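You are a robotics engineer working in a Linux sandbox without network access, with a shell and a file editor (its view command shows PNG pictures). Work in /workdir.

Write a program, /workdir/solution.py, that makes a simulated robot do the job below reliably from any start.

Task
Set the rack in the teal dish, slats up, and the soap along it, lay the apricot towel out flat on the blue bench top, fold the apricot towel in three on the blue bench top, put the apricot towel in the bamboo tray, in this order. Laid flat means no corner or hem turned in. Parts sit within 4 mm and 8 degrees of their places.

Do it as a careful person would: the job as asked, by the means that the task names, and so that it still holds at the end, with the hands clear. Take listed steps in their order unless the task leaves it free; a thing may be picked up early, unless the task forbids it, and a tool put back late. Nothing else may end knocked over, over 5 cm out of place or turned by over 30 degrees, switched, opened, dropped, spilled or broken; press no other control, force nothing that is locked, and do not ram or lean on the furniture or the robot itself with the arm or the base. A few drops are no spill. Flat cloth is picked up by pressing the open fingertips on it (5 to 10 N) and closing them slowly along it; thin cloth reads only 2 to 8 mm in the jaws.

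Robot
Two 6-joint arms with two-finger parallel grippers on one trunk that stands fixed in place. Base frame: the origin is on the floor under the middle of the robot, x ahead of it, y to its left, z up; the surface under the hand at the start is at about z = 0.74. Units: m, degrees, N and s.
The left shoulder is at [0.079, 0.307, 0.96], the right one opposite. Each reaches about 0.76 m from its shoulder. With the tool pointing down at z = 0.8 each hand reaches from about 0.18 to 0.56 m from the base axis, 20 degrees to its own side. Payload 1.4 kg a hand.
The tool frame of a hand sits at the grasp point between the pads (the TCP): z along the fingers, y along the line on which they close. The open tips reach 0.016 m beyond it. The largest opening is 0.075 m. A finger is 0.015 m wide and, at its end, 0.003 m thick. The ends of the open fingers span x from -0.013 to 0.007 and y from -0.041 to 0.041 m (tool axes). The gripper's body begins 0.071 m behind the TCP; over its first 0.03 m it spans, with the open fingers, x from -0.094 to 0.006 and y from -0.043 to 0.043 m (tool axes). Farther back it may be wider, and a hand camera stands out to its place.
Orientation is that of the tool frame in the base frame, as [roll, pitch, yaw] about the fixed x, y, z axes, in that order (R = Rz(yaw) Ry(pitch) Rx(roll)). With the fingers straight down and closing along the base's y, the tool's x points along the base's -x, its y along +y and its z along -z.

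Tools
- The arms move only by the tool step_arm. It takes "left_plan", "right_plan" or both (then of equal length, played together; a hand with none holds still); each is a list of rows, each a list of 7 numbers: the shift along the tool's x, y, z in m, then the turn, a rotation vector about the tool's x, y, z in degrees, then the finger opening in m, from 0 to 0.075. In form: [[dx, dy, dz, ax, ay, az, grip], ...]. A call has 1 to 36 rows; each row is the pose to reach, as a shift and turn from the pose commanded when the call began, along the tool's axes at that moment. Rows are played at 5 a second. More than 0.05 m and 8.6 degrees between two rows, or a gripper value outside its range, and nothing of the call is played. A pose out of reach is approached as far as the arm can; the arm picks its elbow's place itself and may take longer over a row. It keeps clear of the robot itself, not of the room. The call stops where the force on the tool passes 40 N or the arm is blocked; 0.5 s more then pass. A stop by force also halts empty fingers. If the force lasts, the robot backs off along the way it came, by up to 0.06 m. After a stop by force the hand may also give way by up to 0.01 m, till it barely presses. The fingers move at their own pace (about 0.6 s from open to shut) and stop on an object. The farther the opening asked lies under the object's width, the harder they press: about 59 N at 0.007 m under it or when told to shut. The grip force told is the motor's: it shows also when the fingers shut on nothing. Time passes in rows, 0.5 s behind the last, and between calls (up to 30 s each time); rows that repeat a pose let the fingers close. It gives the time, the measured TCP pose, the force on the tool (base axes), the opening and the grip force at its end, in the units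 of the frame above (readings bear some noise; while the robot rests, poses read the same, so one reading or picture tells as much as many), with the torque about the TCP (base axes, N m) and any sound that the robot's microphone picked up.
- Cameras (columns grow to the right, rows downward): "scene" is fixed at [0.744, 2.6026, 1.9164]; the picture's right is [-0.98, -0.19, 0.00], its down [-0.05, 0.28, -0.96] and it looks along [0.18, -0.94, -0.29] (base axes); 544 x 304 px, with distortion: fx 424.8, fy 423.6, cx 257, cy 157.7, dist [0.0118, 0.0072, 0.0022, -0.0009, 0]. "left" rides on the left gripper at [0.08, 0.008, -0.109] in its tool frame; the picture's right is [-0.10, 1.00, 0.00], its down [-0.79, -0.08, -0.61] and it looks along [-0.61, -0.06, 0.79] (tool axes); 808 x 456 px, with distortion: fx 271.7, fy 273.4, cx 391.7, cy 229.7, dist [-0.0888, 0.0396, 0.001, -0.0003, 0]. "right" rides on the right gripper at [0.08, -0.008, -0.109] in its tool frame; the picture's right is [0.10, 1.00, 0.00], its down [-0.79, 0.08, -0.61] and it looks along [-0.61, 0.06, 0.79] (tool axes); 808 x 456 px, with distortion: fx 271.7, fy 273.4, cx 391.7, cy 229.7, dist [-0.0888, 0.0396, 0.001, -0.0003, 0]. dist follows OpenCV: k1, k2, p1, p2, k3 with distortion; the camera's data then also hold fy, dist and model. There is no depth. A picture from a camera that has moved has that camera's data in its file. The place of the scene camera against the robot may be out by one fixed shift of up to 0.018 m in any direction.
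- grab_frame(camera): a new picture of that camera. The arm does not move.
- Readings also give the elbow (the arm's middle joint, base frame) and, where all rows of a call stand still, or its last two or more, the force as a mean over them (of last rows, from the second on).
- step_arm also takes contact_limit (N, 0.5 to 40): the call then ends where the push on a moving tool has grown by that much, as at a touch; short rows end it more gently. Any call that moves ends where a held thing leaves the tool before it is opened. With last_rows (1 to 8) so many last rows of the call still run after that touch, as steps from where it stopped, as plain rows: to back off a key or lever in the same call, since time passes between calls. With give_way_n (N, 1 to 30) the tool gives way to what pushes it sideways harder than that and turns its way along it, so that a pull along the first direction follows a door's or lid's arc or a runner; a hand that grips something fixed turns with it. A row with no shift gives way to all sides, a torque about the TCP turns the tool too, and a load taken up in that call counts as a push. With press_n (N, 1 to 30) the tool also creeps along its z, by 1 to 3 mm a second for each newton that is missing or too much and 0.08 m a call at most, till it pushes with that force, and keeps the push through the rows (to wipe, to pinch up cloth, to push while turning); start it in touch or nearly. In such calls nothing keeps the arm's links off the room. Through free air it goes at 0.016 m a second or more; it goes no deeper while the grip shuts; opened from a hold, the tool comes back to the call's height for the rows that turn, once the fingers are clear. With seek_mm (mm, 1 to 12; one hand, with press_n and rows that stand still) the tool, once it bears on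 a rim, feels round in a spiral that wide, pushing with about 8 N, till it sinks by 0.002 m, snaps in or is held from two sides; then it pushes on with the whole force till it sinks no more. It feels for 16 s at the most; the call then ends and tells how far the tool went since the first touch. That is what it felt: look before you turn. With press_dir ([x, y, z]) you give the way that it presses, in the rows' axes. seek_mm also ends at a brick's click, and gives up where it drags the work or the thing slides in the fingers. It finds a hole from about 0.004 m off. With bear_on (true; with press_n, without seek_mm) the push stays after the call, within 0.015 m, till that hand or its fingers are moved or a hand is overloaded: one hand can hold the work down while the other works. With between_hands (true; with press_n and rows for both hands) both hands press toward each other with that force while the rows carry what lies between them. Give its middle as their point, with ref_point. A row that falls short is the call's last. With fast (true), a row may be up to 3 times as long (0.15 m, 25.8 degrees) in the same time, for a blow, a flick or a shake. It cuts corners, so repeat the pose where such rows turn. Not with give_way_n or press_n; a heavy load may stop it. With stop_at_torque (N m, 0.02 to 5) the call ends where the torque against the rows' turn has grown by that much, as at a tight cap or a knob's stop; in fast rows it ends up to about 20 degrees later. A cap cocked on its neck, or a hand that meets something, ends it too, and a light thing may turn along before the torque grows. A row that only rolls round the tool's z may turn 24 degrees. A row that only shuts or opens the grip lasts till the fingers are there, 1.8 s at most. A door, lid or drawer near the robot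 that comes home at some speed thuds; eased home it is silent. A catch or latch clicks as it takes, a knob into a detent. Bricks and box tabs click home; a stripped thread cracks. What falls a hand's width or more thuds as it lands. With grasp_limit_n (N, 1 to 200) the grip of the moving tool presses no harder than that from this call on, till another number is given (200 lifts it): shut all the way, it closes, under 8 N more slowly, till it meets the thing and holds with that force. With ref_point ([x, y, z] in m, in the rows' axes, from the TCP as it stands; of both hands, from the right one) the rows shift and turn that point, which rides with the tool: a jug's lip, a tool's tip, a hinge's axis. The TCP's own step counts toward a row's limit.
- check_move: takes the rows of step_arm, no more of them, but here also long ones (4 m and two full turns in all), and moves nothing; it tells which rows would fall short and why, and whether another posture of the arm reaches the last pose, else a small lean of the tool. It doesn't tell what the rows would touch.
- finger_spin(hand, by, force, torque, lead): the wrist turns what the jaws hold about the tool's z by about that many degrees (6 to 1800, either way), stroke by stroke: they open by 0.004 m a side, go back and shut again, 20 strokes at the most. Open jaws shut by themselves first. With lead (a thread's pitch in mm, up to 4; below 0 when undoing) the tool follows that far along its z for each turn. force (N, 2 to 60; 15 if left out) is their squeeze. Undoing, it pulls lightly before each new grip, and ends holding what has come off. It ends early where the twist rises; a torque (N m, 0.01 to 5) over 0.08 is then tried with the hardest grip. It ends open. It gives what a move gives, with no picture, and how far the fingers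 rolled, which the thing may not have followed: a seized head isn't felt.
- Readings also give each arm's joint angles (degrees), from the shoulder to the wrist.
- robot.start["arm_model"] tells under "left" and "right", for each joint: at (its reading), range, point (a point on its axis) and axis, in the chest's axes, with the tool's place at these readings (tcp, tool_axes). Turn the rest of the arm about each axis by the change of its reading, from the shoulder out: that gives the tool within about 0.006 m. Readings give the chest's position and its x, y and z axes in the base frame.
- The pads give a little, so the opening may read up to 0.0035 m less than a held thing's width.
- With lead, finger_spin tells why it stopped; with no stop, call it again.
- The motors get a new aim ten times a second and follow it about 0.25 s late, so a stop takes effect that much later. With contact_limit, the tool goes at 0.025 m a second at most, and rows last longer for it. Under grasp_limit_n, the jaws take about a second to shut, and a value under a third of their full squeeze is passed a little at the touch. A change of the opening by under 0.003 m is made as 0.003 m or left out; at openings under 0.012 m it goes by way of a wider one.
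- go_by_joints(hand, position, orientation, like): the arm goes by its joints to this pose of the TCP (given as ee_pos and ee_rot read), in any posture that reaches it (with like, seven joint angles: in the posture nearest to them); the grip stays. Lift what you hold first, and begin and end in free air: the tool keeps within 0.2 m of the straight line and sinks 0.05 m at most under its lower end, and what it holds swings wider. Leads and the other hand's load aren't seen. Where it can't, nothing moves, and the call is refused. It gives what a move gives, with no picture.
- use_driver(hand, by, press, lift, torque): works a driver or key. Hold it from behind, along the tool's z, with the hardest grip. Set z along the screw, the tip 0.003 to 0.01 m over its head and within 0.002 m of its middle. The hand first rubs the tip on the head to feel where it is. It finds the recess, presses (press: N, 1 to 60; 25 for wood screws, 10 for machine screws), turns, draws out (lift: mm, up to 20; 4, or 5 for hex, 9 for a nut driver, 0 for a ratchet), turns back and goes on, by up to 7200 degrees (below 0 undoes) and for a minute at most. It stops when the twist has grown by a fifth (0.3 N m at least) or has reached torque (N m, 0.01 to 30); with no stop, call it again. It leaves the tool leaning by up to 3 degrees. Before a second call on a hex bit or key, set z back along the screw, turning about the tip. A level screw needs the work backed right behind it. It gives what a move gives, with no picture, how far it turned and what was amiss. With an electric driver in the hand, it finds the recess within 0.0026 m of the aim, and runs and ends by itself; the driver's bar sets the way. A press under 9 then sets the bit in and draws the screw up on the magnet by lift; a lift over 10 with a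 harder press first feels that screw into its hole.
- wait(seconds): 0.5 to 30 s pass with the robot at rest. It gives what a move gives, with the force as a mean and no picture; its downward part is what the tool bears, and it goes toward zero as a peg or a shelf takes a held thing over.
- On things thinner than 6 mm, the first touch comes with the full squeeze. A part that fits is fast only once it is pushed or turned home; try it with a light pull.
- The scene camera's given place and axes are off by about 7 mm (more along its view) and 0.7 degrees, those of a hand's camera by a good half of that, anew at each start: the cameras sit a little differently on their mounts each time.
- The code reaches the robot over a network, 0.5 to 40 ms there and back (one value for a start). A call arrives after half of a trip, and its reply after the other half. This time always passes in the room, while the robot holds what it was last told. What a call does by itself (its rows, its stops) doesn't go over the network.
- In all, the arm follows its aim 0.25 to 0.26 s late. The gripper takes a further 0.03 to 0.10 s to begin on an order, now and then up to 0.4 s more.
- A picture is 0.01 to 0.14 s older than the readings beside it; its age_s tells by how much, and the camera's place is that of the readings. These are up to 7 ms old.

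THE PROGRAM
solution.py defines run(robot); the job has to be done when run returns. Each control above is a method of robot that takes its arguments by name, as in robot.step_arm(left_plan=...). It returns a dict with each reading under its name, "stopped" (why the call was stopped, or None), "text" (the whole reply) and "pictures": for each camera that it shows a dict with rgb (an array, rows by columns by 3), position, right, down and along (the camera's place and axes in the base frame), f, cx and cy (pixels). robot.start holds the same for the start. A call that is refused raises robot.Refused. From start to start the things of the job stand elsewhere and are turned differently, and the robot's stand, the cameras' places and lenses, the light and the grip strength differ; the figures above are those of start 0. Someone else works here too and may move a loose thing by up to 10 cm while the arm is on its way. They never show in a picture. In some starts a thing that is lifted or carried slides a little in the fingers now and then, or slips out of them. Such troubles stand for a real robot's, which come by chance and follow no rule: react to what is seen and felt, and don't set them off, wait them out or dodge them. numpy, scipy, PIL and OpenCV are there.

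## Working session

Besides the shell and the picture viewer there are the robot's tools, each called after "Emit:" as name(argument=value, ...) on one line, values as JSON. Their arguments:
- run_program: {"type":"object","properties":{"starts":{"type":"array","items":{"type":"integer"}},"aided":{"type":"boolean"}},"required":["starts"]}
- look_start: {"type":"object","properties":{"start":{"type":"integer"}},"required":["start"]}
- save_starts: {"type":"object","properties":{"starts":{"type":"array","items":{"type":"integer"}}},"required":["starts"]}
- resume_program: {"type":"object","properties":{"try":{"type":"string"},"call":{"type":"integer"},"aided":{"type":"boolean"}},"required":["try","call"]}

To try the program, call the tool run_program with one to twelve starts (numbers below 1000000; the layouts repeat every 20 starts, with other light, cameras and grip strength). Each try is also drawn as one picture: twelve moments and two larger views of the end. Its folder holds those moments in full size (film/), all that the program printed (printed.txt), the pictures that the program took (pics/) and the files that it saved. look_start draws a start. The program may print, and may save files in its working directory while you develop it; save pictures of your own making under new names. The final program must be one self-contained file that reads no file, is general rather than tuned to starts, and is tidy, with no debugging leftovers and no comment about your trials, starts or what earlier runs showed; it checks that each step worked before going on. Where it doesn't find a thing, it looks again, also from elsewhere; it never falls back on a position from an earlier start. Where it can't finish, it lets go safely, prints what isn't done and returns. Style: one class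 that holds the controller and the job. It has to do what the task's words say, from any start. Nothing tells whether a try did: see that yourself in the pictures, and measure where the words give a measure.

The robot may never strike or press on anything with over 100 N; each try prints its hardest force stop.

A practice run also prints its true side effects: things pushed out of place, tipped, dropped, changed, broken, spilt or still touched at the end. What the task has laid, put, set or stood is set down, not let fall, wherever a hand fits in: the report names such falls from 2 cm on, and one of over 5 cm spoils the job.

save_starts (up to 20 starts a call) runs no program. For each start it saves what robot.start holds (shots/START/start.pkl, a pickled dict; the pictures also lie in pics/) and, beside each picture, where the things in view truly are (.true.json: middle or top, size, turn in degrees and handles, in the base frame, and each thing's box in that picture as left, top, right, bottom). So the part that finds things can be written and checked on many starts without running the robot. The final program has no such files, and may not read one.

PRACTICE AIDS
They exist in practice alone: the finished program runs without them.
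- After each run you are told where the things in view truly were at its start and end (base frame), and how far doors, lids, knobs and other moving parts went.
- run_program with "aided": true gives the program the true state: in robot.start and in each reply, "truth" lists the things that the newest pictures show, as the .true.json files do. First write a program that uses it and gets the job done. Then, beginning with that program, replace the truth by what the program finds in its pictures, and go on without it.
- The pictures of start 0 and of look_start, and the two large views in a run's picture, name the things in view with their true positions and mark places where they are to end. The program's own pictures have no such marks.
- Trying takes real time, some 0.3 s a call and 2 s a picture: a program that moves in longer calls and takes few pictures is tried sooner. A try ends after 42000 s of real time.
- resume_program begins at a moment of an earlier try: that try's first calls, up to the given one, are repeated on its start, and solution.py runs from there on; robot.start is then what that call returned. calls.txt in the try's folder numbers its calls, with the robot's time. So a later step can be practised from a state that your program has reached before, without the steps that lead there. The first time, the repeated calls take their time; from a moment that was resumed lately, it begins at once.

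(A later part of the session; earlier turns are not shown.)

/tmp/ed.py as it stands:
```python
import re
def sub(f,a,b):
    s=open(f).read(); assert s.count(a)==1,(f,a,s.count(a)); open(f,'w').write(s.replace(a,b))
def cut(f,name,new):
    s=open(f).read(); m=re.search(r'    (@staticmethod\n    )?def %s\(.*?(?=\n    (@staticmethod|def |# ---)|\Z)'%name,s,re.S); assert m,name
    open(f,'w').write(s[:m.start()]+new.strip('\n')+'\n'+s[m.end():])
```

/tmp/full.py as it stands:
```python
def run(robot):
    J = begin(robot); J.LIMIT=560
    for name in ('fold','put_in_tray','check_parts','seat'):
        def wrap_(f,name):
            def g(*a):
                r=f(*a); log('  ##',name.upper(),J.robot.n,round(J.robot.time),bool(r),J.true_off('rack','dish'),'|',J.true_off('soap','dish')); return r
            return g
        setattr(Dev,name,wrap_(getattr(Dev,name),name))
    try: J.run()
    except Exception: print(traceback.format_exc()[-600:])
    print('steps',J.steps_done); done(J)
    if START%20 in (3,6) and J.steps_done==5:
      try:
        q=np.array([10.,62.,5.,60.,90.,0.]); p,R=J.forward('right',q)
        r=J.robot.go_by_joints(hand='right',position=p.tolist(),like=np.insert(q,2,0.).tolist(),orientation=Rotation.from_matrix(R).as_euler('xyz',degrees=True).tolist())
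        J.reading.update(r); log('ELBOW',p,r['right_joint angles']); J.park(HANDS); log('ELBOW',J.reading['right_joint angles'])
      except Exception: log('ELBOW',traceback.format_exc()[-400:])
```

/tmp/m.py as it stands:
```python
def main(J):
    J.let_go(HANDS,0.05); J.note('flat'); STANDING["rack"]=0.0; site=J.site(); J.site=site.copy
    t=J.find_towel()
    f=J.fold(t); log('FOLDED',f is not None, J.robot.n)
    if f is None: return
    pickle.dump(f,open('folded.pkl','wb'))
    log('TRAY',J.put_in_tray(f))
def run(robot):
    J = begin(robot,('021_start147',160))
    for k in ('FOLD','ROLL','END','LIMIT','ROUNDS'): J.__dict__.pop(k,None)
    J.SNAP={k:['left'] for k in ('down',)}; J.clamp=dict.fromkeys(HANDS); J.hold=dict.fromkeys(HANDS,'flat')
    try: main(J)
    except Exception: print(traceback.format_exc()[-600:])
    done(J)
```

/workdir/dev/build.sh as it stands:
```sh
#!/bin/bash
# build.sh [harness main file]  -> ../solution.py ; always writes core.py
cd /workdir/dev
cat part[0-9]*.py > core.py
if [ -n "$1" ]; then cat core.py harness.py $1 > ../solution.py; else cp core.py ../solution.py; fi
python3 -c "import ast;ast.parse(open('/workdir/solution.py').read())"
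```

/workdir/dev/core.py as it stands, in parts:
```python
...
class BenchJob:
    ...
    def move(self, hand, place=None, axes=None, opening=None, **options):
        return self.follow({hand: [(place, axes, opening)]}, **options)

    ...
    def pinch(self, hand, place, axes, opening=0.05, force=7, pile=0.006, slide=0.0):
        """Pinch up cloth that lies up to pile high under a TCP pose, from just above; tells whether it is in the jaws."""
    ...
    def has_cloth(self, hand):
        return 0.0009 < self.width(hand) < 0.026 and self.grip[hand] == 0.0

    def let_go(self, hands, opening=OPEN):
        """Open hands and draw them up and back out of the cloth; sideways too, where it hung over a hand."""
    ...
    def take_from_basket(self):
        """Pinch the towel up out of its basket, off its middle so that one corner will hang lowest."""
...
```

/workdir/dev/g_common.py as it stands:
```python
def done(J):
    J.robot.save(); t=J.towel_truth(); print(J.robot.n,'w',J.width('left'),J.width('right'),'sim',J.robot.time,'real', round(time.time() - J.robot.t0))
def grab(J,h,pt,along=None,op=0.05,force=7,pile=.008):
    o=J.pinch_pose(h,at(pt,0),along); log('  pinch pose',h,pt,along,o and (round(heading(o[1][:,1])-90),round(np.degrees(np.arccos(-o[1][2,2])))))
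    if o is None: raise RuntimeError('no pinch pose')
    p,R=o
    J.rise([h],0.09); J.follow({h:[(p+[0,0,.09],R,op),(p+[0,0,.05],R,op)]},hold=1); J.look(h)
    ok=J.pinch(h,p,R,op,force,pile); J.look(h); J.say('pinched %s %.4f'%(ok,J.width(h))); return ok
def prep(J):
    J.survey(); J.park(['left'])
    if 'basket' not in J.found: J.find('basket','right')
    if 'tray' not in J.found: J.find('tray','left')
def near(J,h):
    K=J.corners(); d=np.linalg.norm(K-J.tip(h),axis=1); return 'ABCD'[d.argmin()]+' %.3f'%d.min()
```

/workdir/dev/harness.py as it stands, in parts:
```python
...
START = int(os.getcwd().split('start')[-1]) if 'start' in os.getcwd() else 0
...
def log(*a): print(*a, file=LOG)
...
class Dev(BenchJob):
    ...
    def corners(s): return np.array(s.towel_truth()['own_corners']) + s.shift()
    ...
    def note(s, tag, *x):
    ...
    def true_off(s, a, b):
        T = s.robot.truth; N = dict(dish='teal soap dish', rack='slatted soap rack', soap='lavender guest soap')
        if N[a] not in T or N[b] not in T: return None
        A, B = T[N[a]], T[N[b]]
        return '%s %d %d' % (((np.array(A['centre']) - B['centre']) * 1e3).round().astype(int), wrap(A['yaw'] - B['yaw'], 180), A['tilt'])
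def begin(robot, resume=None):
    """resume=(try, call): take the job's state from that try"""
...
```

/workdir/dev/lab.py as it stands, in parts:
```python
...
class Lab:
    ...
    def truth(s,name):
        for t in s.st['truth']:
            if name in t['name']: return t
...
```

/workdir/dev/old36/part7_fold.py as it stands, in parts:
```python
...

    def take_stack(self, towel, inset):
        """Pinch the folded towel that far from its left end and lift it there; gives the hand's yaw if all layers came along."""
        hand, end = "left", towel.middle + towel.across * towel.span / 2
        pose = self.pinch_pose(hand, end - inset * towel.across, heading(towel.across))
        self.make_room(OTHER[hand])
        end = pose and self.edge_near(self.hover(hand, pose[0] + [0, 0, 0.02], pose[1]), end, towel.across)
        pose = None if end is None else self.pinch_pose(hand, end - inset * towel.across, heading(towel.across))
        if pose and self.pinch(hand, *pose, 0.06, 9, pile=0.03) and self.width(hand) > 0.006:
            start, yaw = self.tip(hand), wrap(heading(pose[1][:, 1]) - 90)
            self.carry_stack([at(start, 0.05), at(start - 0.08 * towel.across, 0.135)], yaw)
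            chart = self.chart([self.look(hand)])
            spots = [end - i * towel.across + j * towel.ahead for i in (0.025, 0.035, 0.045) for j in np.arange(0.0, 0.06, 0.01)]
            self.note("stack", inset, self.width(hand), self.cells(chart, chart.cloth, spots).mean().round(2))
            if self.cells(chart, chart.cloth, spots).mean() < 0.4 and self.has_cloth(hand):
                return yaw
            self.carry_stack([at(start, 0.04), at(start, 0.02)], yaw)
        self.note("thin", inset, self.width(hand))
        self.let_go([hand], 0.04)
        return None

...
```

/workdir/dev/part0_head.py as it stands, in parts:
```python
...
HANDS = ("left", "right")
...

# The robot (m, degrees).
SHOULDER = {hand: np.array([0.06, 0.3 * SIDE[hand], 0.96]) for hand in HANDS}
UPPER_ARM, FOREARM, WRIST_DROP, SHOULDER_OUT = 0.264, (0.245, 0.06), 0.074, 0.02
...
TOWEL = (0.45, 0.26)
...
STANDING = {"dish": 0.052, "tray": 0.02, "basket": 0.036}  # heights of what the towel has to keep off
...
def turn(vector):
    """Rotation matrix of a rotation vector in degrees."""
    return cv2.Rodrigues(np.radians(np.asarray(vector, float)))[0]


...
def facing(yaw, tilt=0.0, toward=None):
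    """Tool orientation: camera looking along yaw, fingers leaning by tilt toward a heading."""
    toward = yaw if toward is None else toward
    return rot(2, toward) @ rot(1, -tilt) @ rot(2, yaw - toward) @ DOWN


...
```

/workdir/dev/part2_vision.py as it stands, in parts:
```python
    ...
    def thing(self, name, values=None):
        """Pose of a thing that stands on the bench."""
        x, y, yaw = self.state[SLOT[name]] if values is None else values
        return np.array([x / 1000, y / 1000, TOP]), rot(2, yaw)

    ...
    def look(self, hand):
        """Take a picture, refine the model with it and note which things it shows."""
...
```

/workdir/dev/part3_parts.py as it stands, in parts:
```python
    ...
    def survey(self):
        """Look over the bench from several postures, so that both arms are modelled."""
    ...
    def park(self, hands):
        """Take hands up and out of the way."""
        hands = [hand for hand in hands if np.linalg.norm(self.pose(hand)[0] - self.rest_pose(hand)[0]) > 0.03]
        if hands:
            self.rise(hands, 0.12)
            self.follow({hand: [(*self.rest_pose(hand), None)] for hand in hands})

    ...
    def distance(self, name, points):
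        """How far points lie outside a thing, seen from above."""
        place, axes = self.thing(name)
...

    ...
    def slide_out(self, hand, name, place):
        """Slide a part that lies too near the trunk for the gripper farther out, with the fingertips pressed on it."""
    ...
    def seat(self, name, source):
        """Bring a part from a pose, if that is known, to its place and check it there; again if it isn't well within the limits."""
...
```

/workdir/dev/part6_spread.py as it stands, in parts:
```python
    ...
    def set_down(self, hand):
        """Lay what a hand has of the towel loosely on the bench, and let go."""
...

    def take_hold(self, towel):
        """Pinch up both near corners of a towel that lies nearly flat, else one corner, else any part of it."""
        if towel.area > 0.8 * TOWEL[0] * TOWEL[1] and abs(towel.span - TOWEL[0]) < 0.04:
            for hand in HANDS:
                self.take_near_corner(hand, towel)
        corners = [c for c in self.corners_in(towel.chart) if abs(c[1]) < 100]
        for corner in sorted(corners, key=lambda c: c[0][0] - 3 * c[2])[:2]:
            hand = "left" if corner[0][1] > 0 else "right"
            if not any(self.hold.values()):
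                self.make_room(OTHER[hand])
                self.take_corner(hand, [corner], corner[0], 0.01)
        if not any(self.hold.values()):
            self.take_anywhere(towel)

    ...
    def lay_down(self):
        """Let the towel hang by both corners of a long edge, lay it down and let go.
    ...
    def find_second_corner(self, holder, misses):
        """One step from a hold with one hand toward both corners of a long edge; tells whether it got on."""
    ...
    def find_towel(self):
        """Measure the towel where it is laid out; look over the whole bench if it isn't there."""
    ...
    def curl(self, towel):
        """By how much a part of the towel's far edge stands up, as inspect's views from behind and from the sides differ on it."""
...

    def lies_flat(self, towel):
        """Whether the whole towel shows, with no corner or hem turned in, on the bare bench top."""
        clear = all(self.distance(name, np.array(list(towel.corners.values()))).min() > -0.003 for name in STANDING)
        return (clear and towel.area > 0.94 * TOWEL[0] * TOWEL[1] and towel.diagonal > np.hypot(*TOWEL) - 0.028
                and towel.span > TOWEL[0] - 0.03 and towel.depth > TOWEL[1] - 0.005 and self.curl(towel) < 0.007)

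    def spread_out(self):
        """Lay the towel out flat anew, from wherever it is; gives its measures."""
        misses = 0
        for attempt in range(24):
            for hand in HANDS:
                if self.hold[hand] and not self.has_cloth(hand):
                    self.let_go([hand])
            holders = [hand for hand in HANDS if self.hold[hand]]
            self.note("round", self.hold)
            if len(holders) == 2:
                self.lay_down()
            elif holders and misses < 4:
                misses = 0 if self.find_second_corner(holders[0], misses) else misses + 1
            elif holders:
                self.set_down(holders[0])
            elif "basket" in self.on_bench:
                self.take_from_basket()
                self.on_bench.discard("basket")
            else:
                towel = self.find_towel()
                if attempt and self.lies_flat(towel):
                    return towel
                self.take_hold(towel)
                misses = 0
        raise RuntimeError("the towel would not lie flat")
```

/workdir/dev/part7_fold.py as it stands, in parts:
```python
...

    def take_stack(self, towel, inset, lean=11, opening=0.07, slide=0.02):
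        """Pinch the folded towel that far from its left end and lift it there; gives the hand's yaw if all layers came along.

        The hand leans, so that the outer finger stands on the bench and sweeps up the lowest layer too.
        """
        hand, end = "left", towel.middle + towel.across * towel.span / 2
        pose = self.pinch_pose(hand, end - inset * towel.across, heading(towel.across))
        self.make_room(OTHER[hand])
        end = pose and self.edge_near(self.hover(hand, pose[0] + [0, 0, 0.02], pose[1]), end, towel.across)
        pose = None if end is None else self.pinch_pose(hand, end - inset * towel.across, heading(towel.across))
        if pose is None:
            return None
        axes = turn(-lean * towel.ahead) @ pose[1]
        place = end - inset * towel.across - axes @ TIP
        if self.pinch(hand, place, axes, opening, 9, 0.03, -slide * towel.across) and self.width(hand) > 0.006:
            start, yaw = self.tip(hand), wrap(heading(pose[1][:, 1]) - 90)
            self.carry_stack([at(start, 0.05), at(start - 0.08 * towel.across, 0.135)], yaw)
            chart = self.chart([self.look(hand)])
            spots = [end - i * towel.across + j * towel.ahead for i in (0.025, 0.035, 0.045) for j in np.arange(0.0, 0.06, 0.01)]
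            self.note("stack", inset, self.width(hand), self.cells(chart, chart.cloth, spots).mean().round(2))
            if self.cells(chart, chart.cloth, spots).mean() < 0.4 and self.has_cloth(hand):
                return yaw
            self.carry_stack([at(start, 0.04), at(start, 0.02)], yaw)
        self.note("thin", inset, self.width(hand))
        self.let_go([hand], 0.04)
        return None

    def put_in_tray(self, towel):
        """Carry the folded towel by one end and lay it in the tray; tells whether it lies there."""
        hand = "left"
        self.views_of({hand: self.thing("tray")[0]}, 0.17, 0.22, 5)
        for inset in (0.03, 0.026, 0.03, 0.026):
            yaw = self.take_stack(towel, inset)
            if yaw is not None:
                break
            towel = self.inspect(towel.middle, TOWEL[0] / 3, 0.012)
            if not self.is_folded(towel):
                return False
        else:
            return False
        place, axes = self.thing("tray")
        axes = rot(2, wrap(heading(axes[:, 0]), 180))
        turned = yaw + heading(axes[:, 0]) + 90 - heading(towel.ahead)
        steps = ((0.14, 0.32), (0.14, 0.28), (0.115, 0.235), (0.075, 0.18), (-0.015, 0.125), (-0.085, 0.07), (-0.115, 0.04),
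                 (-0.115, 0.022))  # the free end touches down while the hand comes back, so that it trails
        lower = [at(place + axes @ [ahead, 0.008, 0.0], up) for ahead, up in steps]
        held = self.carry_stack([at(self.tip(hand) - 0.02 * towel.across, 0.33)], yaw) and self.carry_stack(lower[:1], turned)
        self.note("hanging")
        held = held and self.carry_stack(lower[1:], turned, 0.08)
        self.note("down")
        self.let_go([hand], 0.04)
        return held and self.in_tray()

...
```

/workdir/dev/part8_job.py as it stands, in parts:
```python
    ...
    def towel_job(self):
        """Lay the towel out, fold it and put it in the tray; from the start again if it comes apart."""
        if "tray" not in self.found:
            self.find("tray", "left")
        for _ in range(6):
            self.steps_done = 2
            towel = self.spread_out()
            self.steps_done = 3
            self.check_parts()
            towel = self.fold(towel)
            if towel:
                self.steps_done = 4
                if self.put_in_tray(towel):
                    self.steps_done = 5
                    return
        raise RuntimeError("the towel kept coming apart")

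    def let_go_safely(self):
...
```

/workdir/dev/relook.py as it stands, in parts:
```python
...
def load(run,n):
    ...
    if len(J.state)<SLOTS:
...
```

```bash
cd /workdir/dev; export PYTHONPATH=$PYTHONPATH:.; python3 - <<'E'
from ed import *
sub('part7_fold.py','[ahead, 0.008, 0.0]','[ahead, 0.013, 0.0]')
sub('part7_fold.py','def take_stack(self, towel, inset, lean=11, opening=0.07, slide=0.02):','def take_stack(self, towel, inset):')
sub('part7_fold.py','turn(-lean * towel.ahead)','turn(-11 * towel.ahead)')
sub('part7_fold.py','self.pinch(hand, place, axes, opening, 9, 0.03, -slide * towel.across)','self.pinch(hand, place, axes, 0.07, 9, 0.03, -0.02 * towel.across)')
sub('part0_head.py','''
# The robot (m, degrees).''','''PATIENCE = 1700.0  # seconds after which the towel is not laid out anew

# The robot (m, degrees).''')
sub('part6_spread.py','''    def take_hold(self, towel):
        """Pinch up both near corners of a towel that lies nearly flat, else one corner, else any part of it."""
        if towel.area > 0.8 * TOWEL[0] * TOWEL[1] and abs(towel.span - TOWEL[0]) < 0.04:
''','''    def take_hold(self, towel, relaid):
        """Pinch up both near corners of a towel that lies nearly flat, else one corner, else any part of it.

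        relaid: how often it was just laid by its near corners. If that doesn't help, one of them is only a crease.
        """
        share = towel.area / np.prod(TOWEL)
        if share > 0.8 and abs(towel.span - TOWEL[0]) < 0.04 and relaid < (3 if share > 0.9 else 1):
''')
cut('part6_spread.py','lies_flat','''
    def lies_flat(self, towel, share=0.96):
        """Whether that share of the towel shows, with no corner or hem turned in, on the bare bench top."""
        clear = all(self.distance(name, np.array(list(towel.corners.values()))).min() > -0.003 for name in STANDING)
        return (clear and towel.area > share * np.prod(TOWEL) and towel.diagonal > np.hypot(*TOWEL) - 0.028
                and towel.span > TOWEL[0] - 0.03 and towel.depth > TOWEL[1] - 0.005 and self.curl(towel) < 0.007)
''')
cut('part6_spread.py','spread_out','''
    def spread_out(self):
        """Lay the towel out flat anew, from wherever it is; gives its measures."""
        misses, relaid, share, touched = 0, 0, 0.967, False
        while self.reading["time_s"] < PATIENCE:
            for hand in HANDS:
                if self.hold[hand] and not self.has_cloth(hand):
                    self.let_go([hand])
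            holders = [hand for hand in HANDS if self.hold[hand]]
            self.note("round", self.hold)
            if len(holders) == 2:
                self.lay_down()
            elif holders and misses < 4:
                misses = 0 if self.find_second_corner(holders[0], misses) else misses + 1
            elif holders:
                self.set_down(holders[0])
            elif "basket" in self.on_bench:
                self.take_from_basket()
                self.on_bench.discard("basket")
            else:
                towel = self.find_towel()
                if touched and self.lies_flat(towel, share):
                    return towel
                if self.lies_flat(towel, 0.94):
                    share = max(0.945, share - 0.007)  # the cameras' scale is not known better than this
                self.take_hold(towel, relaid)
                misses, relaid = 0, (relaid + 1) * all(self.hold.values())
            touched = True
        raise RuntimeError("the towel would not lie flat")
''')
sub('part8_job.py','''        for _ in range(6):
            self.steps_done = 2''','''        while self.steps_done < 5:
            self.steps_done = 2''')
sub('part8_job.py','''                if self.put_in_tray(towel):
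                    self.steps_done = 5
                    return
        raise RuntimeError("the towel kept coming apart")
''','''                self.steps_done += self.put_in_tray(towel)
''')
E
grep -n "self.note" part*.py | wc -l; python3 - <<'E'
import pickle
d=pickle.load(open('/workdir/runs/037_start314/st/46.pkl','rb')); print(d['reading'].keys())
E
sed -i 's/J.LIMIT=560/J.LIMIT=0/' /tmp/full.py; sed -n 1,3p /tmp/full.py
```

```text
22
dict_keys(['stopped', 'time_s', 'left_ee_pos', 'left_ee_rot', 'left_wrist_force', 'left_ft_torque', 'left_gripper_width', 'left_grasp_force', 'left_joint angles', 'left_elbow', 'right_ee_pos', 'right_ee_rot', 'right_wrist_force', 'right_ft_torque', 'right_gripper_width', 'right_grasp_force', 'right_joint angles', 'right_elbow', 'chest position', 'chest axes', 'truth', 'arm_model', "left joints allow a turn about the tool's z of", "right joints allow a turn about the tool's z of", 'taken', 'left_mean force', 'right_mean force', 'right hand out of reach, approached as far as the arm can'])
def run(robot):
    J = begin(robot); J.LIMIT=0
    for name in ('fold','put_in_tray','check_parts','seat'):
```

```bash
cd /workdir/dev; cat > /tmp/m1.py <<'E'
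def run(robot):
    J = begin(robot); J.LIMIT=0
    for name in ('seat','slide_out'):
        def wrap_(f,name):
            def g(*a):
                r=f(*a); log('  ##',name.upper(),J.robot.n,round(J.robot.time),bool(r),J.true_off('rack','dish'),'|',J.true_off('soap','dish')); return r
            return g
        setattr(Dev,name,wrap_(getattr(Dev,name),name))
    try:
        J.survey()
        if START==402:
            J.park(['left']); p=J.thing('rack')[0]; J.move('right',p+[0,0,.1],facing(0)); J.look('right'); log(J.robot.truth['slatted soap rack'])
            J.slide_out('right','rack',J.thing('rack')[0]); J.look('right'); log(J.robot.truth['slatted soap rack'])
        for name in ("rack", "soap"):
            J.seat(name, J.thing(name) if name in J.found else None)
    except Exception: print(traceback.format_exc()[-600:])
    print(J.true_off('rack','dish'),'|',J.true_off('soap','dish'),J.robot.time)
E
cat g_common.py /tmp/m1.py > m.py; ./build.sh m.py
```

```text
(no output)
```

Emit:
run_program(starts=[303,312,314,319,202,402,414,307], aided=true)

```text
start 303: the program ran to its end; ended at 91 s after 86 calls; force stops 0; side effects: none; picture: runs/040_start303/film.png
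truly, at the start (base frame, m): teal soap dish middle [0.348, -0.039, 0.748], turned 94.0 degrees; slatted soap rack middle [0.32, -0.168, 0.751], turned -91.0 degrees; lavender guest soap middle [0.328, 0.106, 0.752], turned 91.0 degrees; apricot towel middle [0.43, -0.345, 0.76], its own corners [[0.351, -0.239, 0.769], [0.327, -0.418, 0.747], [0.5, -0.452, 0.782], [0.533, -0.265, 0.747]], 31% lying open; blue bench top top [0.578, 0.12, 0.74], turned -90.0 degrees; guest tray top [0.423, 0.463, 0.745], turned -94.0 degrees; bamboo tray middle [0.423, 0.463, 0.75], turned -94.0 degrees; towel basket middle [0.432, -0.345, 0.757], turned -98.0 degrees
truly, at the end (base frame, m): teal soap dish middle [0.348, -0.039, 0.748], turned 94.0 degrees; slatted soap rack middle [0.348, -0.04, 0.755], turned -85.0 degrees; lavender guest soap middle [0.347, -0.041, 0.778], turned 94.0 degrees; apricot towel middle [0.43, -0.345, 0.76], its own corners [[0.351, -0.239, 0.769], [0.327, -0.418, 0.747], [0.5, -0.452, 0.782], [0.533, -0.265, 0.747]], 31% lying open; guest tray top [0.423, 0.463, 0.745], turned -94.0 degrees; towel basket middle [0.432, -0.345, 0.757], turned -98.0 degrees
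[ 0 -1  7] 1 0 | [-1 -2 30] 0 0 91.0

start 312: the program ran to its end; ended at 95 s after 96 calls; force stops 0; side effects: none; picture: runs/040_start312/film.png
truly, at the start (base frame, m): teal soap dish middle [0.344, -0.023, 0.748], turned -26.0 degrees; slatted soap rack middle [0.303, -0.146, 0.751], turned -63.0 degrees; lavender guest soap middle [0.313, 0.091, 0.752], turned -64.0 degrees; apricot towel middle [0.378, -0.333, 0.76], its own corners [[0.297, -0.229, 0.769], [0.276, -0.408, 0.747], [0.449, -0.438, 0.782], [0.479, -0.251, 0.747]], 31% lying open; blue bench top top [0.578, 0.12, 0.74], turned -90.0 degrees; guest tray top [0.426, 0.503, 0.745], turned -85.0 degrees; towel basket middle [0.38, -0.333, 0.757], turned -97.0 degrees
truly, at the end (base frame, m): teal soap dish middle [0.344, -0.023, 0.748], turned -26.0 degrees; slatted soap rack middle [0.345, -0.023, 0.755], turned 154.0 degrees; lavender guest soap middle [0.344, -0.022, 0.778], turned 154.0 degrees; apricot towel middle [0.378, -0.333, 0.76], its own corners [[0.297, -0.229, 0.769], [0.276, -0.408, 0.747], [0.449, -0.438, 0.782], [0.479, -0.251, 0.747]], 31% lying open; blue bench top top [0.578, 0.12, 0.74], turned -90.0 degrees; guest tray top [0.426, 0.503, 0.745], turned -85.0 degrees; bamboo tray middle [0.426, 0.503, 0.75], turned -85.0 degrees; towel basket middle [0.38, -0.333, 0.757], turned -97.0 degrees
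[1 0 7] 0 0 | [ 0  1 30] 0 0 94.6

start 314: the program ran to its end; ended at 88 s after 83 calls; force stops 0; side effects: none; picture: runs/040_start314/film.png
truly, at the start (base frame, m): teal soap dish middle [0.28, -0.088, 0.748], turned 174.0 degrees; slatted soap rack middle [0.262, -0.233, 0.751], turned -97.0 degrees; lavender guest soap middle [0.215, 0.04, 0.752], turned 75.0 degrees; apricot towel middle [0.415, -0.284, 0.76], its own corners [[0.314, -0.2, 0.769], [0.332, -0.379, 0.747], [0.508, -0.372, 0.782], [0.497, -0.183, 0.747]], 31% lying open; blue bench top top [0.528, 0.07, 0.74], turned -90.0 degrees; guest tray top [0.379, 0.476, 0.745], turned -95.0 degrees; towel basket middle [0.417, -0.284, 0.757], turned -84.0 degrees
truly, at the end (base frame, m): teal soap dish middle [0.28, -0.088, 0.748], turned 174.0 degrees; slatted soap rack middle [0.28, -0.088, 0.755], turned 174.0 degrees; lavender guest soap middle [0.28, -0.088, 0.778], turned -7.0 degrees; apricot towel middle [0.415, -0.284, 0.76], its own corners [[0.314, -0.2, 0.769], [0.332, -0.379, 0.747], [0.508, -0.372, 0.782], [0.497, -0.183, 0.747]], 31% lying open; blue bench top top [0.528, 0.07, 0.74], turned -90.0 degrees; guest tray top [0.379, 0.476, 0.745], turned -95.0 degrees; towel basket middle [0.417, -0.284, 0.757], turned -84.0 degrees; bamboo tray middle [0.379, 0.476, 0.75], turned -95.0 degrees; flush valve board middle [0.538, 0.07, 0.548], turned -90.0 degrees
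[0 0 7] 0 0 | [ 0  0 30] -1 0 88.0

start 319: the program ran to its end; ended at 124 s after 131 calls; force stops 0; side effects: none; picture: runs/040_start319/film.png
truly, at the start (base frame, m): teal soap dish middle [0.436, 0.048, 0.748], turned -112.0 degrees; slatted soap rack middle [0.41, -0.111, 0.751], turned 78.0 degrees; lavender guest soap middle [0.439, 0.161, 0.752], turned 177.0 degrees; apricot towel middle [0.48, -0.293, 0.76], its own corners [[0.378, -0.211, 0.769], [0.399, -0.39, 0.747], [0.575, -0.38, 0.782], [0.56, -0.19, 0.747]], 31% lying open; blue bench top top [0.678, 0.17, 0.74], turned -90.0 degrees; guest tray top [0.535, 0.554, 0.745], turned -86.0 degrees; towel basket middle [0.482, -0.293, 0.757], turned -83.0 degrees
truly, at the end (base frame, m): teal soap dish middle [0.436, 0.048, 0.748], turned -112.0 degrees; slatted soap rack middle [0.435, 0.048, 0.755], turned 68.0 degrees; lavender guest soap middle [0.434, 0.048, 0.778], turned 68.0 degrees; apricot towel middle [0.48, -0.293, 0.76], its own corners [[0.378, -0.211, 0.769], [0.399, -0.39, 0.747], [0.575, -0.38, 0.782], [0.56, -0.19, 0.747]], 31% lying open; blue bench top top [0.678, 0.17, 0.74], turned -90.0 degrees; guest tray top [0.535, 0.554, 0.745], turned -86.0 degrees; towel basket middle [0.482, -0.293, 0.757], turned -83.0 degrees
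[-1  0  7] 0 0 | [-2  0 30] 0 0 123.5

start 202: the program ran to its end; ended at 85 s after 99 calls; force stops 0; side effects: none; picture: runs/040_start202/film.png
truly, at the start (base frame, m): teal soap dish middle [0.275, -0.086, 0.748], turned -85.0 degrees; slatted soap rack middle [0.271, -0.209, 0.751], turned -92.0 degrees; lavender guest soap middle [0.29, 0.054, 0.752], turned 110.0 degrees; apricot towel middle [0.328, -0.382, 0.76], its own corners [[0.225, -0.3, 0.769], [0.247, -0.479, 0.747], [0.423, -0.468, 0.782], [0.408, -0.279, 0.747]], 31% lying open; blue bench top top [0.528, 0.07, 0.74], turned -90.0 degrees; guest tray top [0.37, 0.478, 0.745], turned -85.0 degrees; towel basket middle [0.33, -0.382, 0.757], turned -83.0 degrees
truly, at the end (base frame, m): teal soap dish middle [0.274, -0.086, 0.748], turned -85.0 degrees; slatted soap rack middle [0.274, -0.085, 0.755], turned -85.0 degrees; lavender guest soap middle [0.273, -0.085, 0.778], turned 96.0 degrees; apricot towel middle [0.328, -0.382, 0.76], its own corners [[0.225, -0.3, 0.769], [0.247, -0.479, 0.747], [0.423, -0.468, 0.782], [0.408, -0.279, 0.747]], 31% lying open; blue bench top top [0.528, 0.07, 0.74], turned -90.0 degrees; guest tray top [0.37, 0.478, 0.745], turned -85.0 degrees; bamboo tray middle [0.37, 0.478, 0.75], turned -85.0 degrees; towel basket middle [0.33, -0.382, 0.757], turned -83.0 degrees
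[0 1 7] 0 0 | [-1  1 30] 1 0 85.2

start 402: the program ran to its end; ended at 206 s after 174 calls; force stops 0; side effects: none; picture: runs/040_start402/film.png
truly, at the start (base frame, m): teal soap dish middle [0.275, -0.086, 0.748], turned -85.0 degrees; slatted soap rack middle [0.271, -0.209, 0.751], turned -92.0 degrees; lavender guest soap middle [0.29, 0.054, 0.752], turned 110.0 degrees; apricot towel middle [0.328, -0.382, 0.76], its own corners [[0.225, -0.3, 0.769], [0.247, -0.479, 0.747], [0.423, -0.468, 0.782], [0.408, -0.279, 0.747]], 31% lying open; blue bench top top [0.528, 0.07, 0.74], turned -90.0 degrees; guest tray top [0.37, 0.478, 0.745], turned -85.0 degrees; towel basket middle [0.33, -0.382, 0.757], turned -83.0 degrees
truly, at the end (base frame, m): teal soap dish middle [0.275, -0.086, 0.748], turned -85.0 degrees; slatted soap rack middle [0.273, -0.093, 0.755], turned -85.0 degrees; lavender guest soap middle [0.292, -0.02, 0.767], turned 80.0 degrees; apricot towel middle [0.328, -0.382, 0.76], its own corners [[0.225, -0.3, 0.769], [0.247, -0.479, 0.747], [0.423, -0.468, 0.782], [0.408, -0.279, 0.747]], 31% lying open; blue bench top top [0.528, 0.07, 0.74], turned -90.0 degrees; guest tray top [0.37, 0.478, 0.745], turned -85.0 degrees; bamboo tray middle [0.37, 0.478, 0.75], turned -85.0 degrees; towel basket middle [0.33, -0.382, 0.757], turned -83.0 degrees; flush valve board middle [0.538, 0.07, 0.548], turned -90.0 degrees
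Traceback (most recent call last):
  File "solution.py", line 2002, in run
    J.seat(name, J.thing(name) if name in J.found else None)
    ~~~~~~^^^^^^^^^^^^^^^^^^^^^^^^^^^^^^^^^^^^^^^^^^^^^^^^^^
  File "solution.py", line 1993, in g
    r=f(*a); log('  ##',name.upper(),J.robot.n,round(J.robot.time),bool(r),J.true_off('rack','dish'),'|',J.true_off('soap','dish')); return r
  File "solution.py", line 1013, in seat
    raise RuntimeError(f"the {name} would not sit in its place")
RuntimeError: the soap would not sit in its place

[-2 -7  7] 0 0 | [17 66 19] -15 27 206.0

start 414: the program ran to its end; ended at 93 s after 91 calls; force stops 0; side effects: none; picture: runs/040_start414/film.png
truly, at the start (base frame, m): teal soap dish middle [0.28, -0.088, 0.748], turned 174.0 degrees; slatted soap rack middle [0.262, -0.233, 0.751], turned -97.0 degrees; lavender guest soap middle [0.215, 0.04, 0.752], turned 75.0 degrees; apricot towel middle [0.415, -0.284, 0.76], its own corners [[0.314, -0.2, 0.769], [0.332, -0.379, 0.747], [0.508, -0.372, 0.782], [0.497, -0.183, 0.747]], 31% lying open; blue bench top top [0.528, 0.07, 0.74], turned -90.0 degrees; guest tray top [0.379, 0.476, 0.745], turned -95.0 degrees; towel basket middle [0.417, -0.284, 0.757], turned -84.0 degrees
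truly, at the end (base frame, m): teal soap dish middle [0.28, -0.088, 0.748], turned 174.0 degrees; slatted soap rack middle [0.281, -0.087, 0.755], turned 174.0 degrees; lavender guest soap middle [0.28, -0.087, 0.778], turned -6.0 degrees; apricot towel middle [0.415, -0.284, 0.76], its own corners [[0.314, -0.2, 0.769], [0.332, -0.379, 0.747], [0.508, -0.372, 0.782], [0.497, -0.183, 0.747]], 31% lying open; blue bench top top [0.528, 0.07, 0.74], turned -90.0 degrees; guest tray top [0.379, 0.476, 0.745], turned -95.0 degrees; towel basket middle [0.417, -0.284, 0.757], turned -84.0 degrees; bamboo tray middle [0.379, 0.476, 0.75], turned -95.0 degrees; flush valve board middle [0.538, 0.07, 0.548], turned -90.0 degrees
[1 1 7] 0 0 | [ 0  1 30] 0 0 92.9

start 307: the program ran to its end; ended at 94 s after 97 calls; force stops 0; side effects: none; picture: runs/040_start307/film.png
truly, at the start (base frame, m): teal soap dish middle [0.423, -0.034, 0.748], turned -88.0 degrees; slatted soap rack middle [0.422, -0.153, 0.751], turned 151.0 degrees; lavender guest soap middle [0.438, 0.134, 0.752], turned 132.0 degrees; apricot towel middle [0.521, -0.329, 0.76], its own corners [[0.439, -0.226, 0.769], [0.42, -0.405, 0.747], [0.593, -0.435, 0.782], [0.622, -0.247, 0.747]], 31% lying open; blue bench top top [0.678, 0.12, 0.74], turned -90.0 degrees; guest tray top [0.542, 0.451, 0.745], turned -90.0 degrees; towel basket middle [0.523, -0.33, 0.757], turned -96.0 degrees; bamboo tray middle [0.542, 0.451, 0.75], turned -90.0 degrees
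truly, at the end (base frame, m): teal soap dish middle [0.423, -0.034, 0.748], turned -88.0 degrees; slatted soap rack middle [0.421, -0.035, 0.755], turned -87.0 degrees; lavender guest soap middle [0.42, -0.034, 0.778], turned 93.0 degrees; apricot towel middle [0.521, -0.329, 0.76], its own corners [[0.439, -0.226, 0.769], [0.42, -0.405, 0.747], [0.593, -0.435, 0.782], [0.622, -0.247, 0.747]], 31% lying open; blue bench top top [0.678, 0.12, 0.74], turned -90.0 degrees; guest tray top [0.542, 0.451, 0.745], turned -90.0 degrees; towel basket middle [0.523, -0.33, 0.757], turned -96.0 degrees; bamboo tray middle [0.542, 0.451, 0.75], turned -90.0 degrees
[-2 -1  7] 1 0 | [-3  0 30] 1 0 94.0
```

```bash
cd /workdir/runs; grep -h "SLIDE" -B7 040_start{314,414}/log.txt | cut -c1-150; echo; cut -c1-190 040_start402/log.txt | sed -n '10,150p'
```

```text
48 45.8 play_rows<move<settle 5 R[0.209 0.025 0.081] w0.0600 F[0.1, 0.1, 0.2]  right hand out of reach, approached as far as the arm can: row 1 (row 1
49 46.5 play_rows<move<settle 5 R[0.209 0.025 0.081] w0.0600 F[-0.5, 0.2, 0.9]  right hand out of reach, approached as far as the arm can: row 1 (row 
50 47.9 set_grip<pick<seat<g 3 R[0.209 0.025 0.08 ] w0.0750 F[-0.4, -0.9, 0.2] 
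51 51.0 play_rows<slide_out<g 12 R[0.195 0.035 0.028] w0.0240 F[-1.9, -3.3, 1.6] 
52 53.3 press<slide_out<g<pick 9 R[0.195 0.035 0.027] w0.0240 F[-0.5, -2.5, 5.9] 
53 55.6 press<slide_out<g<pick 9 R[0.233 0.037 0.026] w0.0240 F[-3.2, -2.2, 3.8] 
54 57.0 play_rows<move<slide_out 2 R[0.238 0.037 0.085] w0.0747 F[1.5, -0.6, -1.8] 
  ## SLIDE_OUT 54 57 False [0 0 7] 0 0 | [-29 131   4] 81 0
--
48 45.5 play_rows<move<settle 5 R[0.209 0.025 0.08 ] w0.0602 F[0.5, -0.7, 0.4]  right hand out of reach, approached as far as the arm can: row 1 (row 
49 46.2 play_rows<move<settle 5 R[0.209 0.025 0.08 ] w0.0602 F[0.5, -2.0, -0.5]  right hand out of reach, approached as far as the arm can: row 1 (row
50 47.5 set_grip<pick<seat<g 3 R[0.208 0.025 0.08 ] w0.0749 F[-0.5, -0.6, 0.3] 
51 50.6 play_rows<slide_out<g 12 R[0.197 0.038 0.026] w0.0240 F[-1.7, -1.5, 2.2] 
52 53.0 press<slide_out<g<pick 9 R[0.196 0.038 0.026] w0.0240 F[-0.9, -1.9, 6.4] 
53 55.3 press<slide_out<g<pick 9 R[0.234 0.039 0.026] w0.0240 F[-2.8, -1.6, 4.6] 
54 56.2 play_rows<move<slide_out 2 R[0.239 0.037 0.082] w0.0749 F[0.3, -0.6, -2.6] 
  ## SLIDE_OUT 54 56 False [1 1 7] 0 0 | [-28 126   4] 81 0

12 11.0 play_rows<park 6 L[0.273 0.402 0.223] w0.0750 F[2.0, -0.9, -0.6] 
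13 12.3 play_rows<move 4 R[ 0.276 -0.207  0.084] w0.0750 F[3.1, 1.5, -0.6] 
14 look right ['basket', 'dish', 'rack', 'soap']
{'name': 'slatted soap rack', 'centre': [0.271, -0.209, 0.751], 'size': [0.09, 0.05, 0.022], 'yaw': -92.0, 'tilt': 0, 'foot_top_z': [0.74, 0.762]}
15 13.8 play_rows<slide_out<g 4 R[ 0.269 -0.21   0.028] w0.0249 F[0.0, 1.1, 0.5] 
16 16.2 press<slide_out<g 9 R[ 0.269 -0.21   0.023] w0.0249 F[-1.0, 0.2, 6.7] 
17 18.5 press<slide_out<g 9 R[ 0.3   -0.212  0.023] w0.0249 F[-3.9, -0.9, 5.2] 
18 19.4 play_rows<move<slide_out 2 R[ 0.314 -0.211  0.086] w0.0748 F[1.6, 0.9, -2.3] 
  ## SLIDE_OUT 18 19 False [  30 -124    3] -6 0 | [ 15 140   4] 15 0
19 look right ['basket', 'dish', 'rack', 'soap']
{'name': 'slatted soap rack', 'centre': [0.305, -0.21, 0.751], 'size': [0.09, 0.05, 0.022], 'yaw': -91.0, 'tilt': 0, 'foot_top_z': [0.74, 0.762]}
20 22.7 play_rows<move<pick 13 R[ 0.307 -0.21   0.088] w0.0658 F[-0.7, -0.4, -0.6] 
21 23.9 play_rows<move<pick 3 R[ 0.305 -0.209  0.047] w0.0658 F[0.3, -0.4, 1.3] 
22 look right ['basket', 'dish', 'rack']
23 24.9 play_rows<move<settle 2 R[ 0.304 -0.208  0.028] w0.0658 F[-1.4, -1.2, 1.1] 
24 25.6 play_rows<move<settle 1 R[ 0.306 -0.209  0.029] w0.0658 F[-0.6, 0.6, -2.4] 
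25 26.4 play_rows<move<settle 1 R[ 0.309 -0.205  0.032] w0.0658 F[0.8, 0.9, -1.9] 
26 27.9 play_rows<move<pick 3 R[ 0.305 -0.208  0.012] w0.0658 F[-1.0, 0.2, 0.4] 
27 28.7 play_rows<move<settle 1 R[ 0.306 -0.207  0.015] w0.0658 F[0.0, -0.5, -1.0] 
28 31.4 set_grip<pick<seat<g 6 R[ 0.308 -0.207  0.015] w0.0493 F[0.2, 0.0, 0.2] 
29 32.3 play_rows<move<pick 2 R[ 0.307 -0.207  0.056] w0.0493 F[0.5, -0.4, -1.7] 
30 34.3 play_rows<move<put 7 R[ 0.274 -0.079  0.057] w0.0493 F[0.2, 0.3, 0.9] 
31 look right ['dish', 'soap']
    held rack est [-1.9  3.2 41.2] 0.6 1 true [-3  4 40] 0 1
32 35.4 play_rows<move<settle 2 R[ 0.275 -0.083  0.04 ] w0.0493 F[-0.4, -0.3, 0.8] 
33 look right ['dish', 'soap']
    held rack est [-0.9 -0.1 25.6] 0.1 1 true [-2  0 24] 0 1
34 36.3 play_rows<move<settle 1 R[ 0.274 -0.082  0.037] w0.0493 F[-0.4, -0.6, 0.7] 
35 37.0 play_rows<move<settle 1 R[ 0.274 -0.084  0.026] w0.0493 F[-0.7, 0.8, 0.2] 
36 37.7 play_rows<move<settle 1 R[ 0.275 -0.083  0.027] w0.0493 F[0.1, -0.5, -0.3] 
37 38.5 play_rows<move<settle 1 R[ 0.275 -0.084  0.024] w0.0493 F[-1.3, -1.6, 1.6] 
38 39.2 play_rows<move<settle 1 R[ 0.275 -0.084  0.024] w0.0493 F[-1.6, -2.6, 1.7] 
39 39.9 play_rows<move<settle 1 R[ 0.275 -0.083  0.024] w0.0493 F[1.5, -0.3, 1.0] 
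40 look right ['dish']
    held rack est [ 0.6 -2.5  7.4] -0.3 1 true [ 1 -2  7] -1 0
41 40.8 play_rows<move<settle 1 R[ 0.274 -0.084  0.022] w0.0493 F[-0.1, 1.7, 0.0] 
42 41.5 play_rows<move<settle 1 R[ 0.274 -0.081  0.023] w0.0493 F[0.6, -0.3, -1.2] 
43 42.2 play_rows<move<settle 1 R[ 0.275 -0.082  0.023] w0.0493 F[-0.8, 0.3, -0.8] 
44 look right ['dish']
    held rack est [-0.2  1.4  8.2] -0.2 0 true [-1  2  8] 0 1
45 43.7 set_grip<release_part<put<seat 3 R[ 0.275 -0.081  0.023] w0.0602 F[0.2, 1.3, -0.9] 
46 45.6 play_rows<release_part<put 7 R[ 0.277 -0.081  0.066] w0.0750 F[0.5, -0.9, -0.9] 
47 look right ['dish', 'soap']
    seen rack est [-0.1  1.2  7.5] -0.5 1 true [0 2 7] -1 0
  ## SEAT 47 46 False [0 2 7] -1 0 | [ 15 140   4] 15 0
48 46.6 play_rows<rise<pick 1 R[ 0.277 -0.08   0.082] w0.0750 F[1.4, 2.1, -0.1] 
49 47.9 play_rows<move<pick 4 R[0.288 0.059 0.09 ] w0.0602 F[-1.1, -2.9, -0.5] 
50 49.0 play_rows<move<pick 3 R[0.29  0.058 0.049] w0.0602 F[-2.8, -4.4, 0.6] 
51 look right ['dish', 'soap']
52 50.2 play_rows<move<settle 2 R[0.288 0.06  0.029] w0.0602 F[-0.2, -0.4, 0.9] 
53 50.9 play_rows<move<settle 1 R[0.287 0.057 0.026] w0.0602 F[0.1, 0.7, -0.5] 
54 51.6 play_rows<move<settle 1 R[0.289 0.058 0.029] w0.0602 F[-0.5, 0.4, -1.5] 
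55 53.3 play_rows<move<pick 3 R[0.289 0.058 0.014] w0.0602 F[-1.0, -0.5, 1.6] 
56 54.1 play_rows<move<settle 1 R[0.288 0.058 0.012] w0.0602 F[1.1, 3.9, -0.3] 
57 54.8 play_rows<move<settle 1 R[0.291 0.059 0.016] w0.0602 F[2.2, 2.9, -2.1] 
58 55.5 play_rows<move<settle 1 R[0.287 0.06  0.016] w0.0602 F[-0.9, -2.2, 1.1] 
59 56.2 play_rows<move<settle 1 R[0.291 0.058 0.014] w0.0602 F[-2.4, -4.9, 1.2] 
60 58.8 set_grip<pick<seat<g 6 R[0.292 0.06  0.014] w0.0434 F[-0.5, -0.8, 1.6] 
61 59.7 play_rows<move<pick 2 R[0.291 0.057 0.053] w0.0434 F[-1.1, -1.4, -2.2] 
62 62.2 play_rows<move<put 7 R[ 0.273 -0.079  0.057] w0.0165 F[-0.4, 0.7, 0.7] stopped in row 7 (right hand): the held thing left the tool; the commanded pose is now the
63 63.5 set_grip<release_part<put<seat 3 R[ 0.273 -0.08   0.058] w0.0535 F[-1.3, -0.3, -0.5] 
64 65.4 play_rows<release_part<put 7 R[ 0.274 -0.079  0.103] w0.0745 F[0.3, 0.1, -0.3] 
65 look right ['dish']
66 66.3 play_rows<rise<lookouts 1 R[ 0.274 -0.08   0.121] w0.0745 F[0.5, 0.3, -0.8] 
67 69.4 play_rows<move<lookouts 13 R[ 0.332 -0.132  0.192] w0.0745 F[-0.7, -0.8, -1.7] 
68 look right ['basket', 'dish']
69 72.2 play_rows<move<pick 10 R[ 0.291 -0.02   0.095] w0.0602 F[-1.4, -1.8, -0.2] 
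70 73.3 play_rows<move<pick 3 R[ 0.294 -0.02   0.057] w0.0602 F[-0.8, 0.6, 0.1] 
71 look right ['dish']
72 74.2 play_rows<rise<pick 1 R[ 0.294 -0.022  0.079] w0.0602 F[0.0, 0.3, -2.4] 
73 77.3 play_rows<move<pick 13 R[ 0.307 -0.037  0.127] w0.0602 F[1.8, 2.6, 0.2] 
74 78.4 play_rows<move<pick 3 R[ 0.306 -0.038  0.086] w0.0602 F[0.2, -0.4, 1.0] 
75 look right ['dish']
76 82.2 play_rows<move<pick 15 R[ 0.295 -0.018  0.098] w0.0602 F[1.7, 1.7, -0.2] 
77 83.3 play_rows<move<pick 3 R[ 0.295 -0.019  0.058] w0.0602 F[0.3, -0.5, 1.1] 
78 look right ['dish']
79 look right ['dish']
80 84.5 play_rows<rise<lookouts 2 R[ 0.296 -0.02   0.122] w0.0602 F[0.0, -0.3, -1.1] 
81 87.5 play_rows<move<lookouts 12 R[ 0.332 -0.129  0.194] w0.0602 F[1.5, 1.5, -1.2] 
82 look right ['basket', 'dish']
83 90.2 play_rows<move<pick 10 R[ 0.29  -0.028  0.106] w0.0602 F[-0.6, -2.1, 1.0] 
84 91.3 play_rows<move<pick 3 R[ 0.291 -0.028  0.067] w0.0602 F[-0.5, 0.4, 2.2] 
85 look right ['dish']
86 92.2 play_rows<rise<pick 1 R[ 0.29  -0.029  0.078] w0.0602 F[-0.6, 0.3, -2.3] 
87 95.4 play_rows<move<pick 13 R[ 0.309 -0.034  0.128] w0.0602 F[2.8, 2.9, 1.0] 
88 96.5 play_rows<move<pick 3 R[ 0.306 -0.034  0.087] w0.0602 F[0.3, 0.3, -0.1] 
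89 look right ['dish']
90 100.2 play_rows<move<pick 15 R[ 0.295 -0.018  0.098] w0.0602 F[2.0, 3.5, -0.8] 
91 101.3 play_rows<move<pick 3 R[ 0.293 -0.02   0.057] w0.0602 F[1.0, 0.0, 0.7] 
92 look right ['dish']
93 look right ['dish']
94 102.5 play_rows<rise<lookouts 2 R[ 0.294 -0.021  0.118] w0.0602 F[0.2, 0.1, -0.3] 
95 105.4 play_rows<move<lookouts 12 R[ 0.334 -0.131  0.194] w0.0602 F[0.0, -0.3, -0.4] 
96 look right ['basket', 'dish']
97 108.1 play_rows<move<pick 10 R[ 0.291 -0.025  0.108] w0.0602 F[-0.3, -0.8, 1.5] 
98 109.2 play_rows<move<pick 3 R[ 0.291 -0.027  0.067] w0.0602 F[0.3, 0.7, 1.1] 
99 look right ['dish']
100 110.2 play_rows<rise<pick 1 R[ 0.291 -0.029  0.076] w0.0602 F[-0.2, -0.4, -1.9] 
101 113.3 play_rows<move<pick 13 R[ 0.307 -0.035  0.13 ] w0.0602 F[1.6, 2.2, -1.2] 
102 114.5 play_rows<move<pick 3 R[ 0.306 -0.036  0.09 ] w0.0602 F[0.5, 0.2, 0.8] 
103 look right ['dish']
104 118.1 play_rows<move<pick 15 R[ 0.298 -0.016  0.099] w0.0602 F[3.1, 4.3, -0.2] 
105 119.3 play_rows<move<pick 3 R[ 0.292 -0.018  0.057] w0.0602 F[-0.1, -0.1, 0.6] 
106 look right ['dish']
107 look right ['dish']
108 120.6 play_rows<rise<lookouts 2 R[ 0.294 -0.017  0.119] w0.0602 F[0.5, -0.6, -0.5] 
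109 123.5 play_rows<move<lookouts 12 R[ 0.332 -0.13   0.195] w0.0602 F[1.2, -0.5, -1.1] 
110 look right ['basket', 'dish']
111 126.2 play_rows<move<pick 10 R[ 0.291 -0.022  0.095] w0.0602 F[-2.0, -1.3, 0.1] 
112 127.3 play_rows<move<pick 3 R[ 0.293 -0.02   0.055] w0.0602 F[0.1, 1.0, 1.3] 
113 look right ['dish']
114 128.2 play_rows<rise<pick 1 R[ 0.294 -0.021  0.078] w0.0602 F[-0.4, 0.0, -1.2] 
115 131.4 play_rows<move<pick 13 R[ 0.309 -0.036  0.128] w0.0602 F[3.0, 3.1, -0.5] 
116 132.5 play_rows<move<pick 3 R[ 0.303 -0.036  0.088] w0.0602 F[0.7, -0.6, 0.8] 
117 look right ['dish']
118 136.2 play_rows<move<pick 15 R[ 0.292 -0.018  0.094] w0.0602 F[3.4, 3.2, 0.3] 
119 137.3 play_rows<move<pick 3 R[ 0.294 -0.02   0.056] w0.0602 F[-0.7, 0.6, 0.2] 
120 look right ['dish']
121 138.2 play_rows<rise<pick 1 R[ 0.293 -0.02   0.078] w0.0602 F[0.9, -0.1, -1.6] 
122 141.7 play_rows<move<pick 15 R[ 0.311 -0.037  0.131] w0.0602 F[3.5, 3.2, -0.1] 
123 142.9 play_rows<move<pick 3 R[ 0.307 -0.037  0.089] w0.0602 F[0.1, 0.2, 1.5] 
124 look right ['dish']
125 146.6 play_rows<move<pick 15 R[ 0.294 -0.018  0.097] w0.0602 F[2.8, 3.6, -0.3] 
126 147.7 play_rows<move<pick 3 R[ 0.292 -0.019  0.058] w0.0602 F[0.0, -0.3, 0.8] 
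127 look right ['dish']
128 148.6 play_rows<rise<pick 1 R[ 0.291 -0.022  0.074] w0.0602 F[0.5, 0.7, -2.1] 
129 152.1 play_rows<move<pick 15 R[ 0.309 -0.038  0.133] w0.0602 F[3.2, 3.1, 0.4] 
130 153.2 play_rows<move<pick 3 R[ 0.307 -0.036  0.092] w0.0602 F[-0.5, 0.1, 1.0] 
131 look right ['basket', 'dish']
132 look right ['basket', 'dish']
133 154.3 play_rows<rise<lookouts 1 R[ 0.305 -0.038  0.118] w0.0602 F[-0.6, -0.9, -1.4] 
134 155.8 play_rows<move<lookouts 5 R[ 0.333 -0.13   0.195] w0.0602 F[-0.6, 0.1, -1.0] 
135 look right ['basket', 'dish']
136 158.5 play_rows<move<pick 10 R[ 0.291 -0.026  0.109] w0.0602 F[-1.2, -2.1, 0.8] 
137 159.7 play_rows<move<pick 3 R[ 0.291 -0.025  0.067] w0.0602 F[-0.2, -0.2, 0.8] 
138 look right ['dish']
139 160.5 play_rows<rise<pick 1 R[ 0.293 -0.026  0.078] w0.0602 F[1.0, 1.6, -1.5] 
140 163.7 play_rows<move<pick 13 R[ 0.308 -0.036  0.13 ] w0.0602 F[1.3, 0.6, -1.2] 
141 164.8 play_rows<move<pick 3 R[ 0.304 -0.035  0.089] w0.0602 F[-0.5, 0.6, -0.1] 
142 look right ['dish']
143 168.5 play_rows<move<pick 15 R[ 0.295 -0.017  0.096] w0.0602 F[0.1, 1.7, -0.8] 
```

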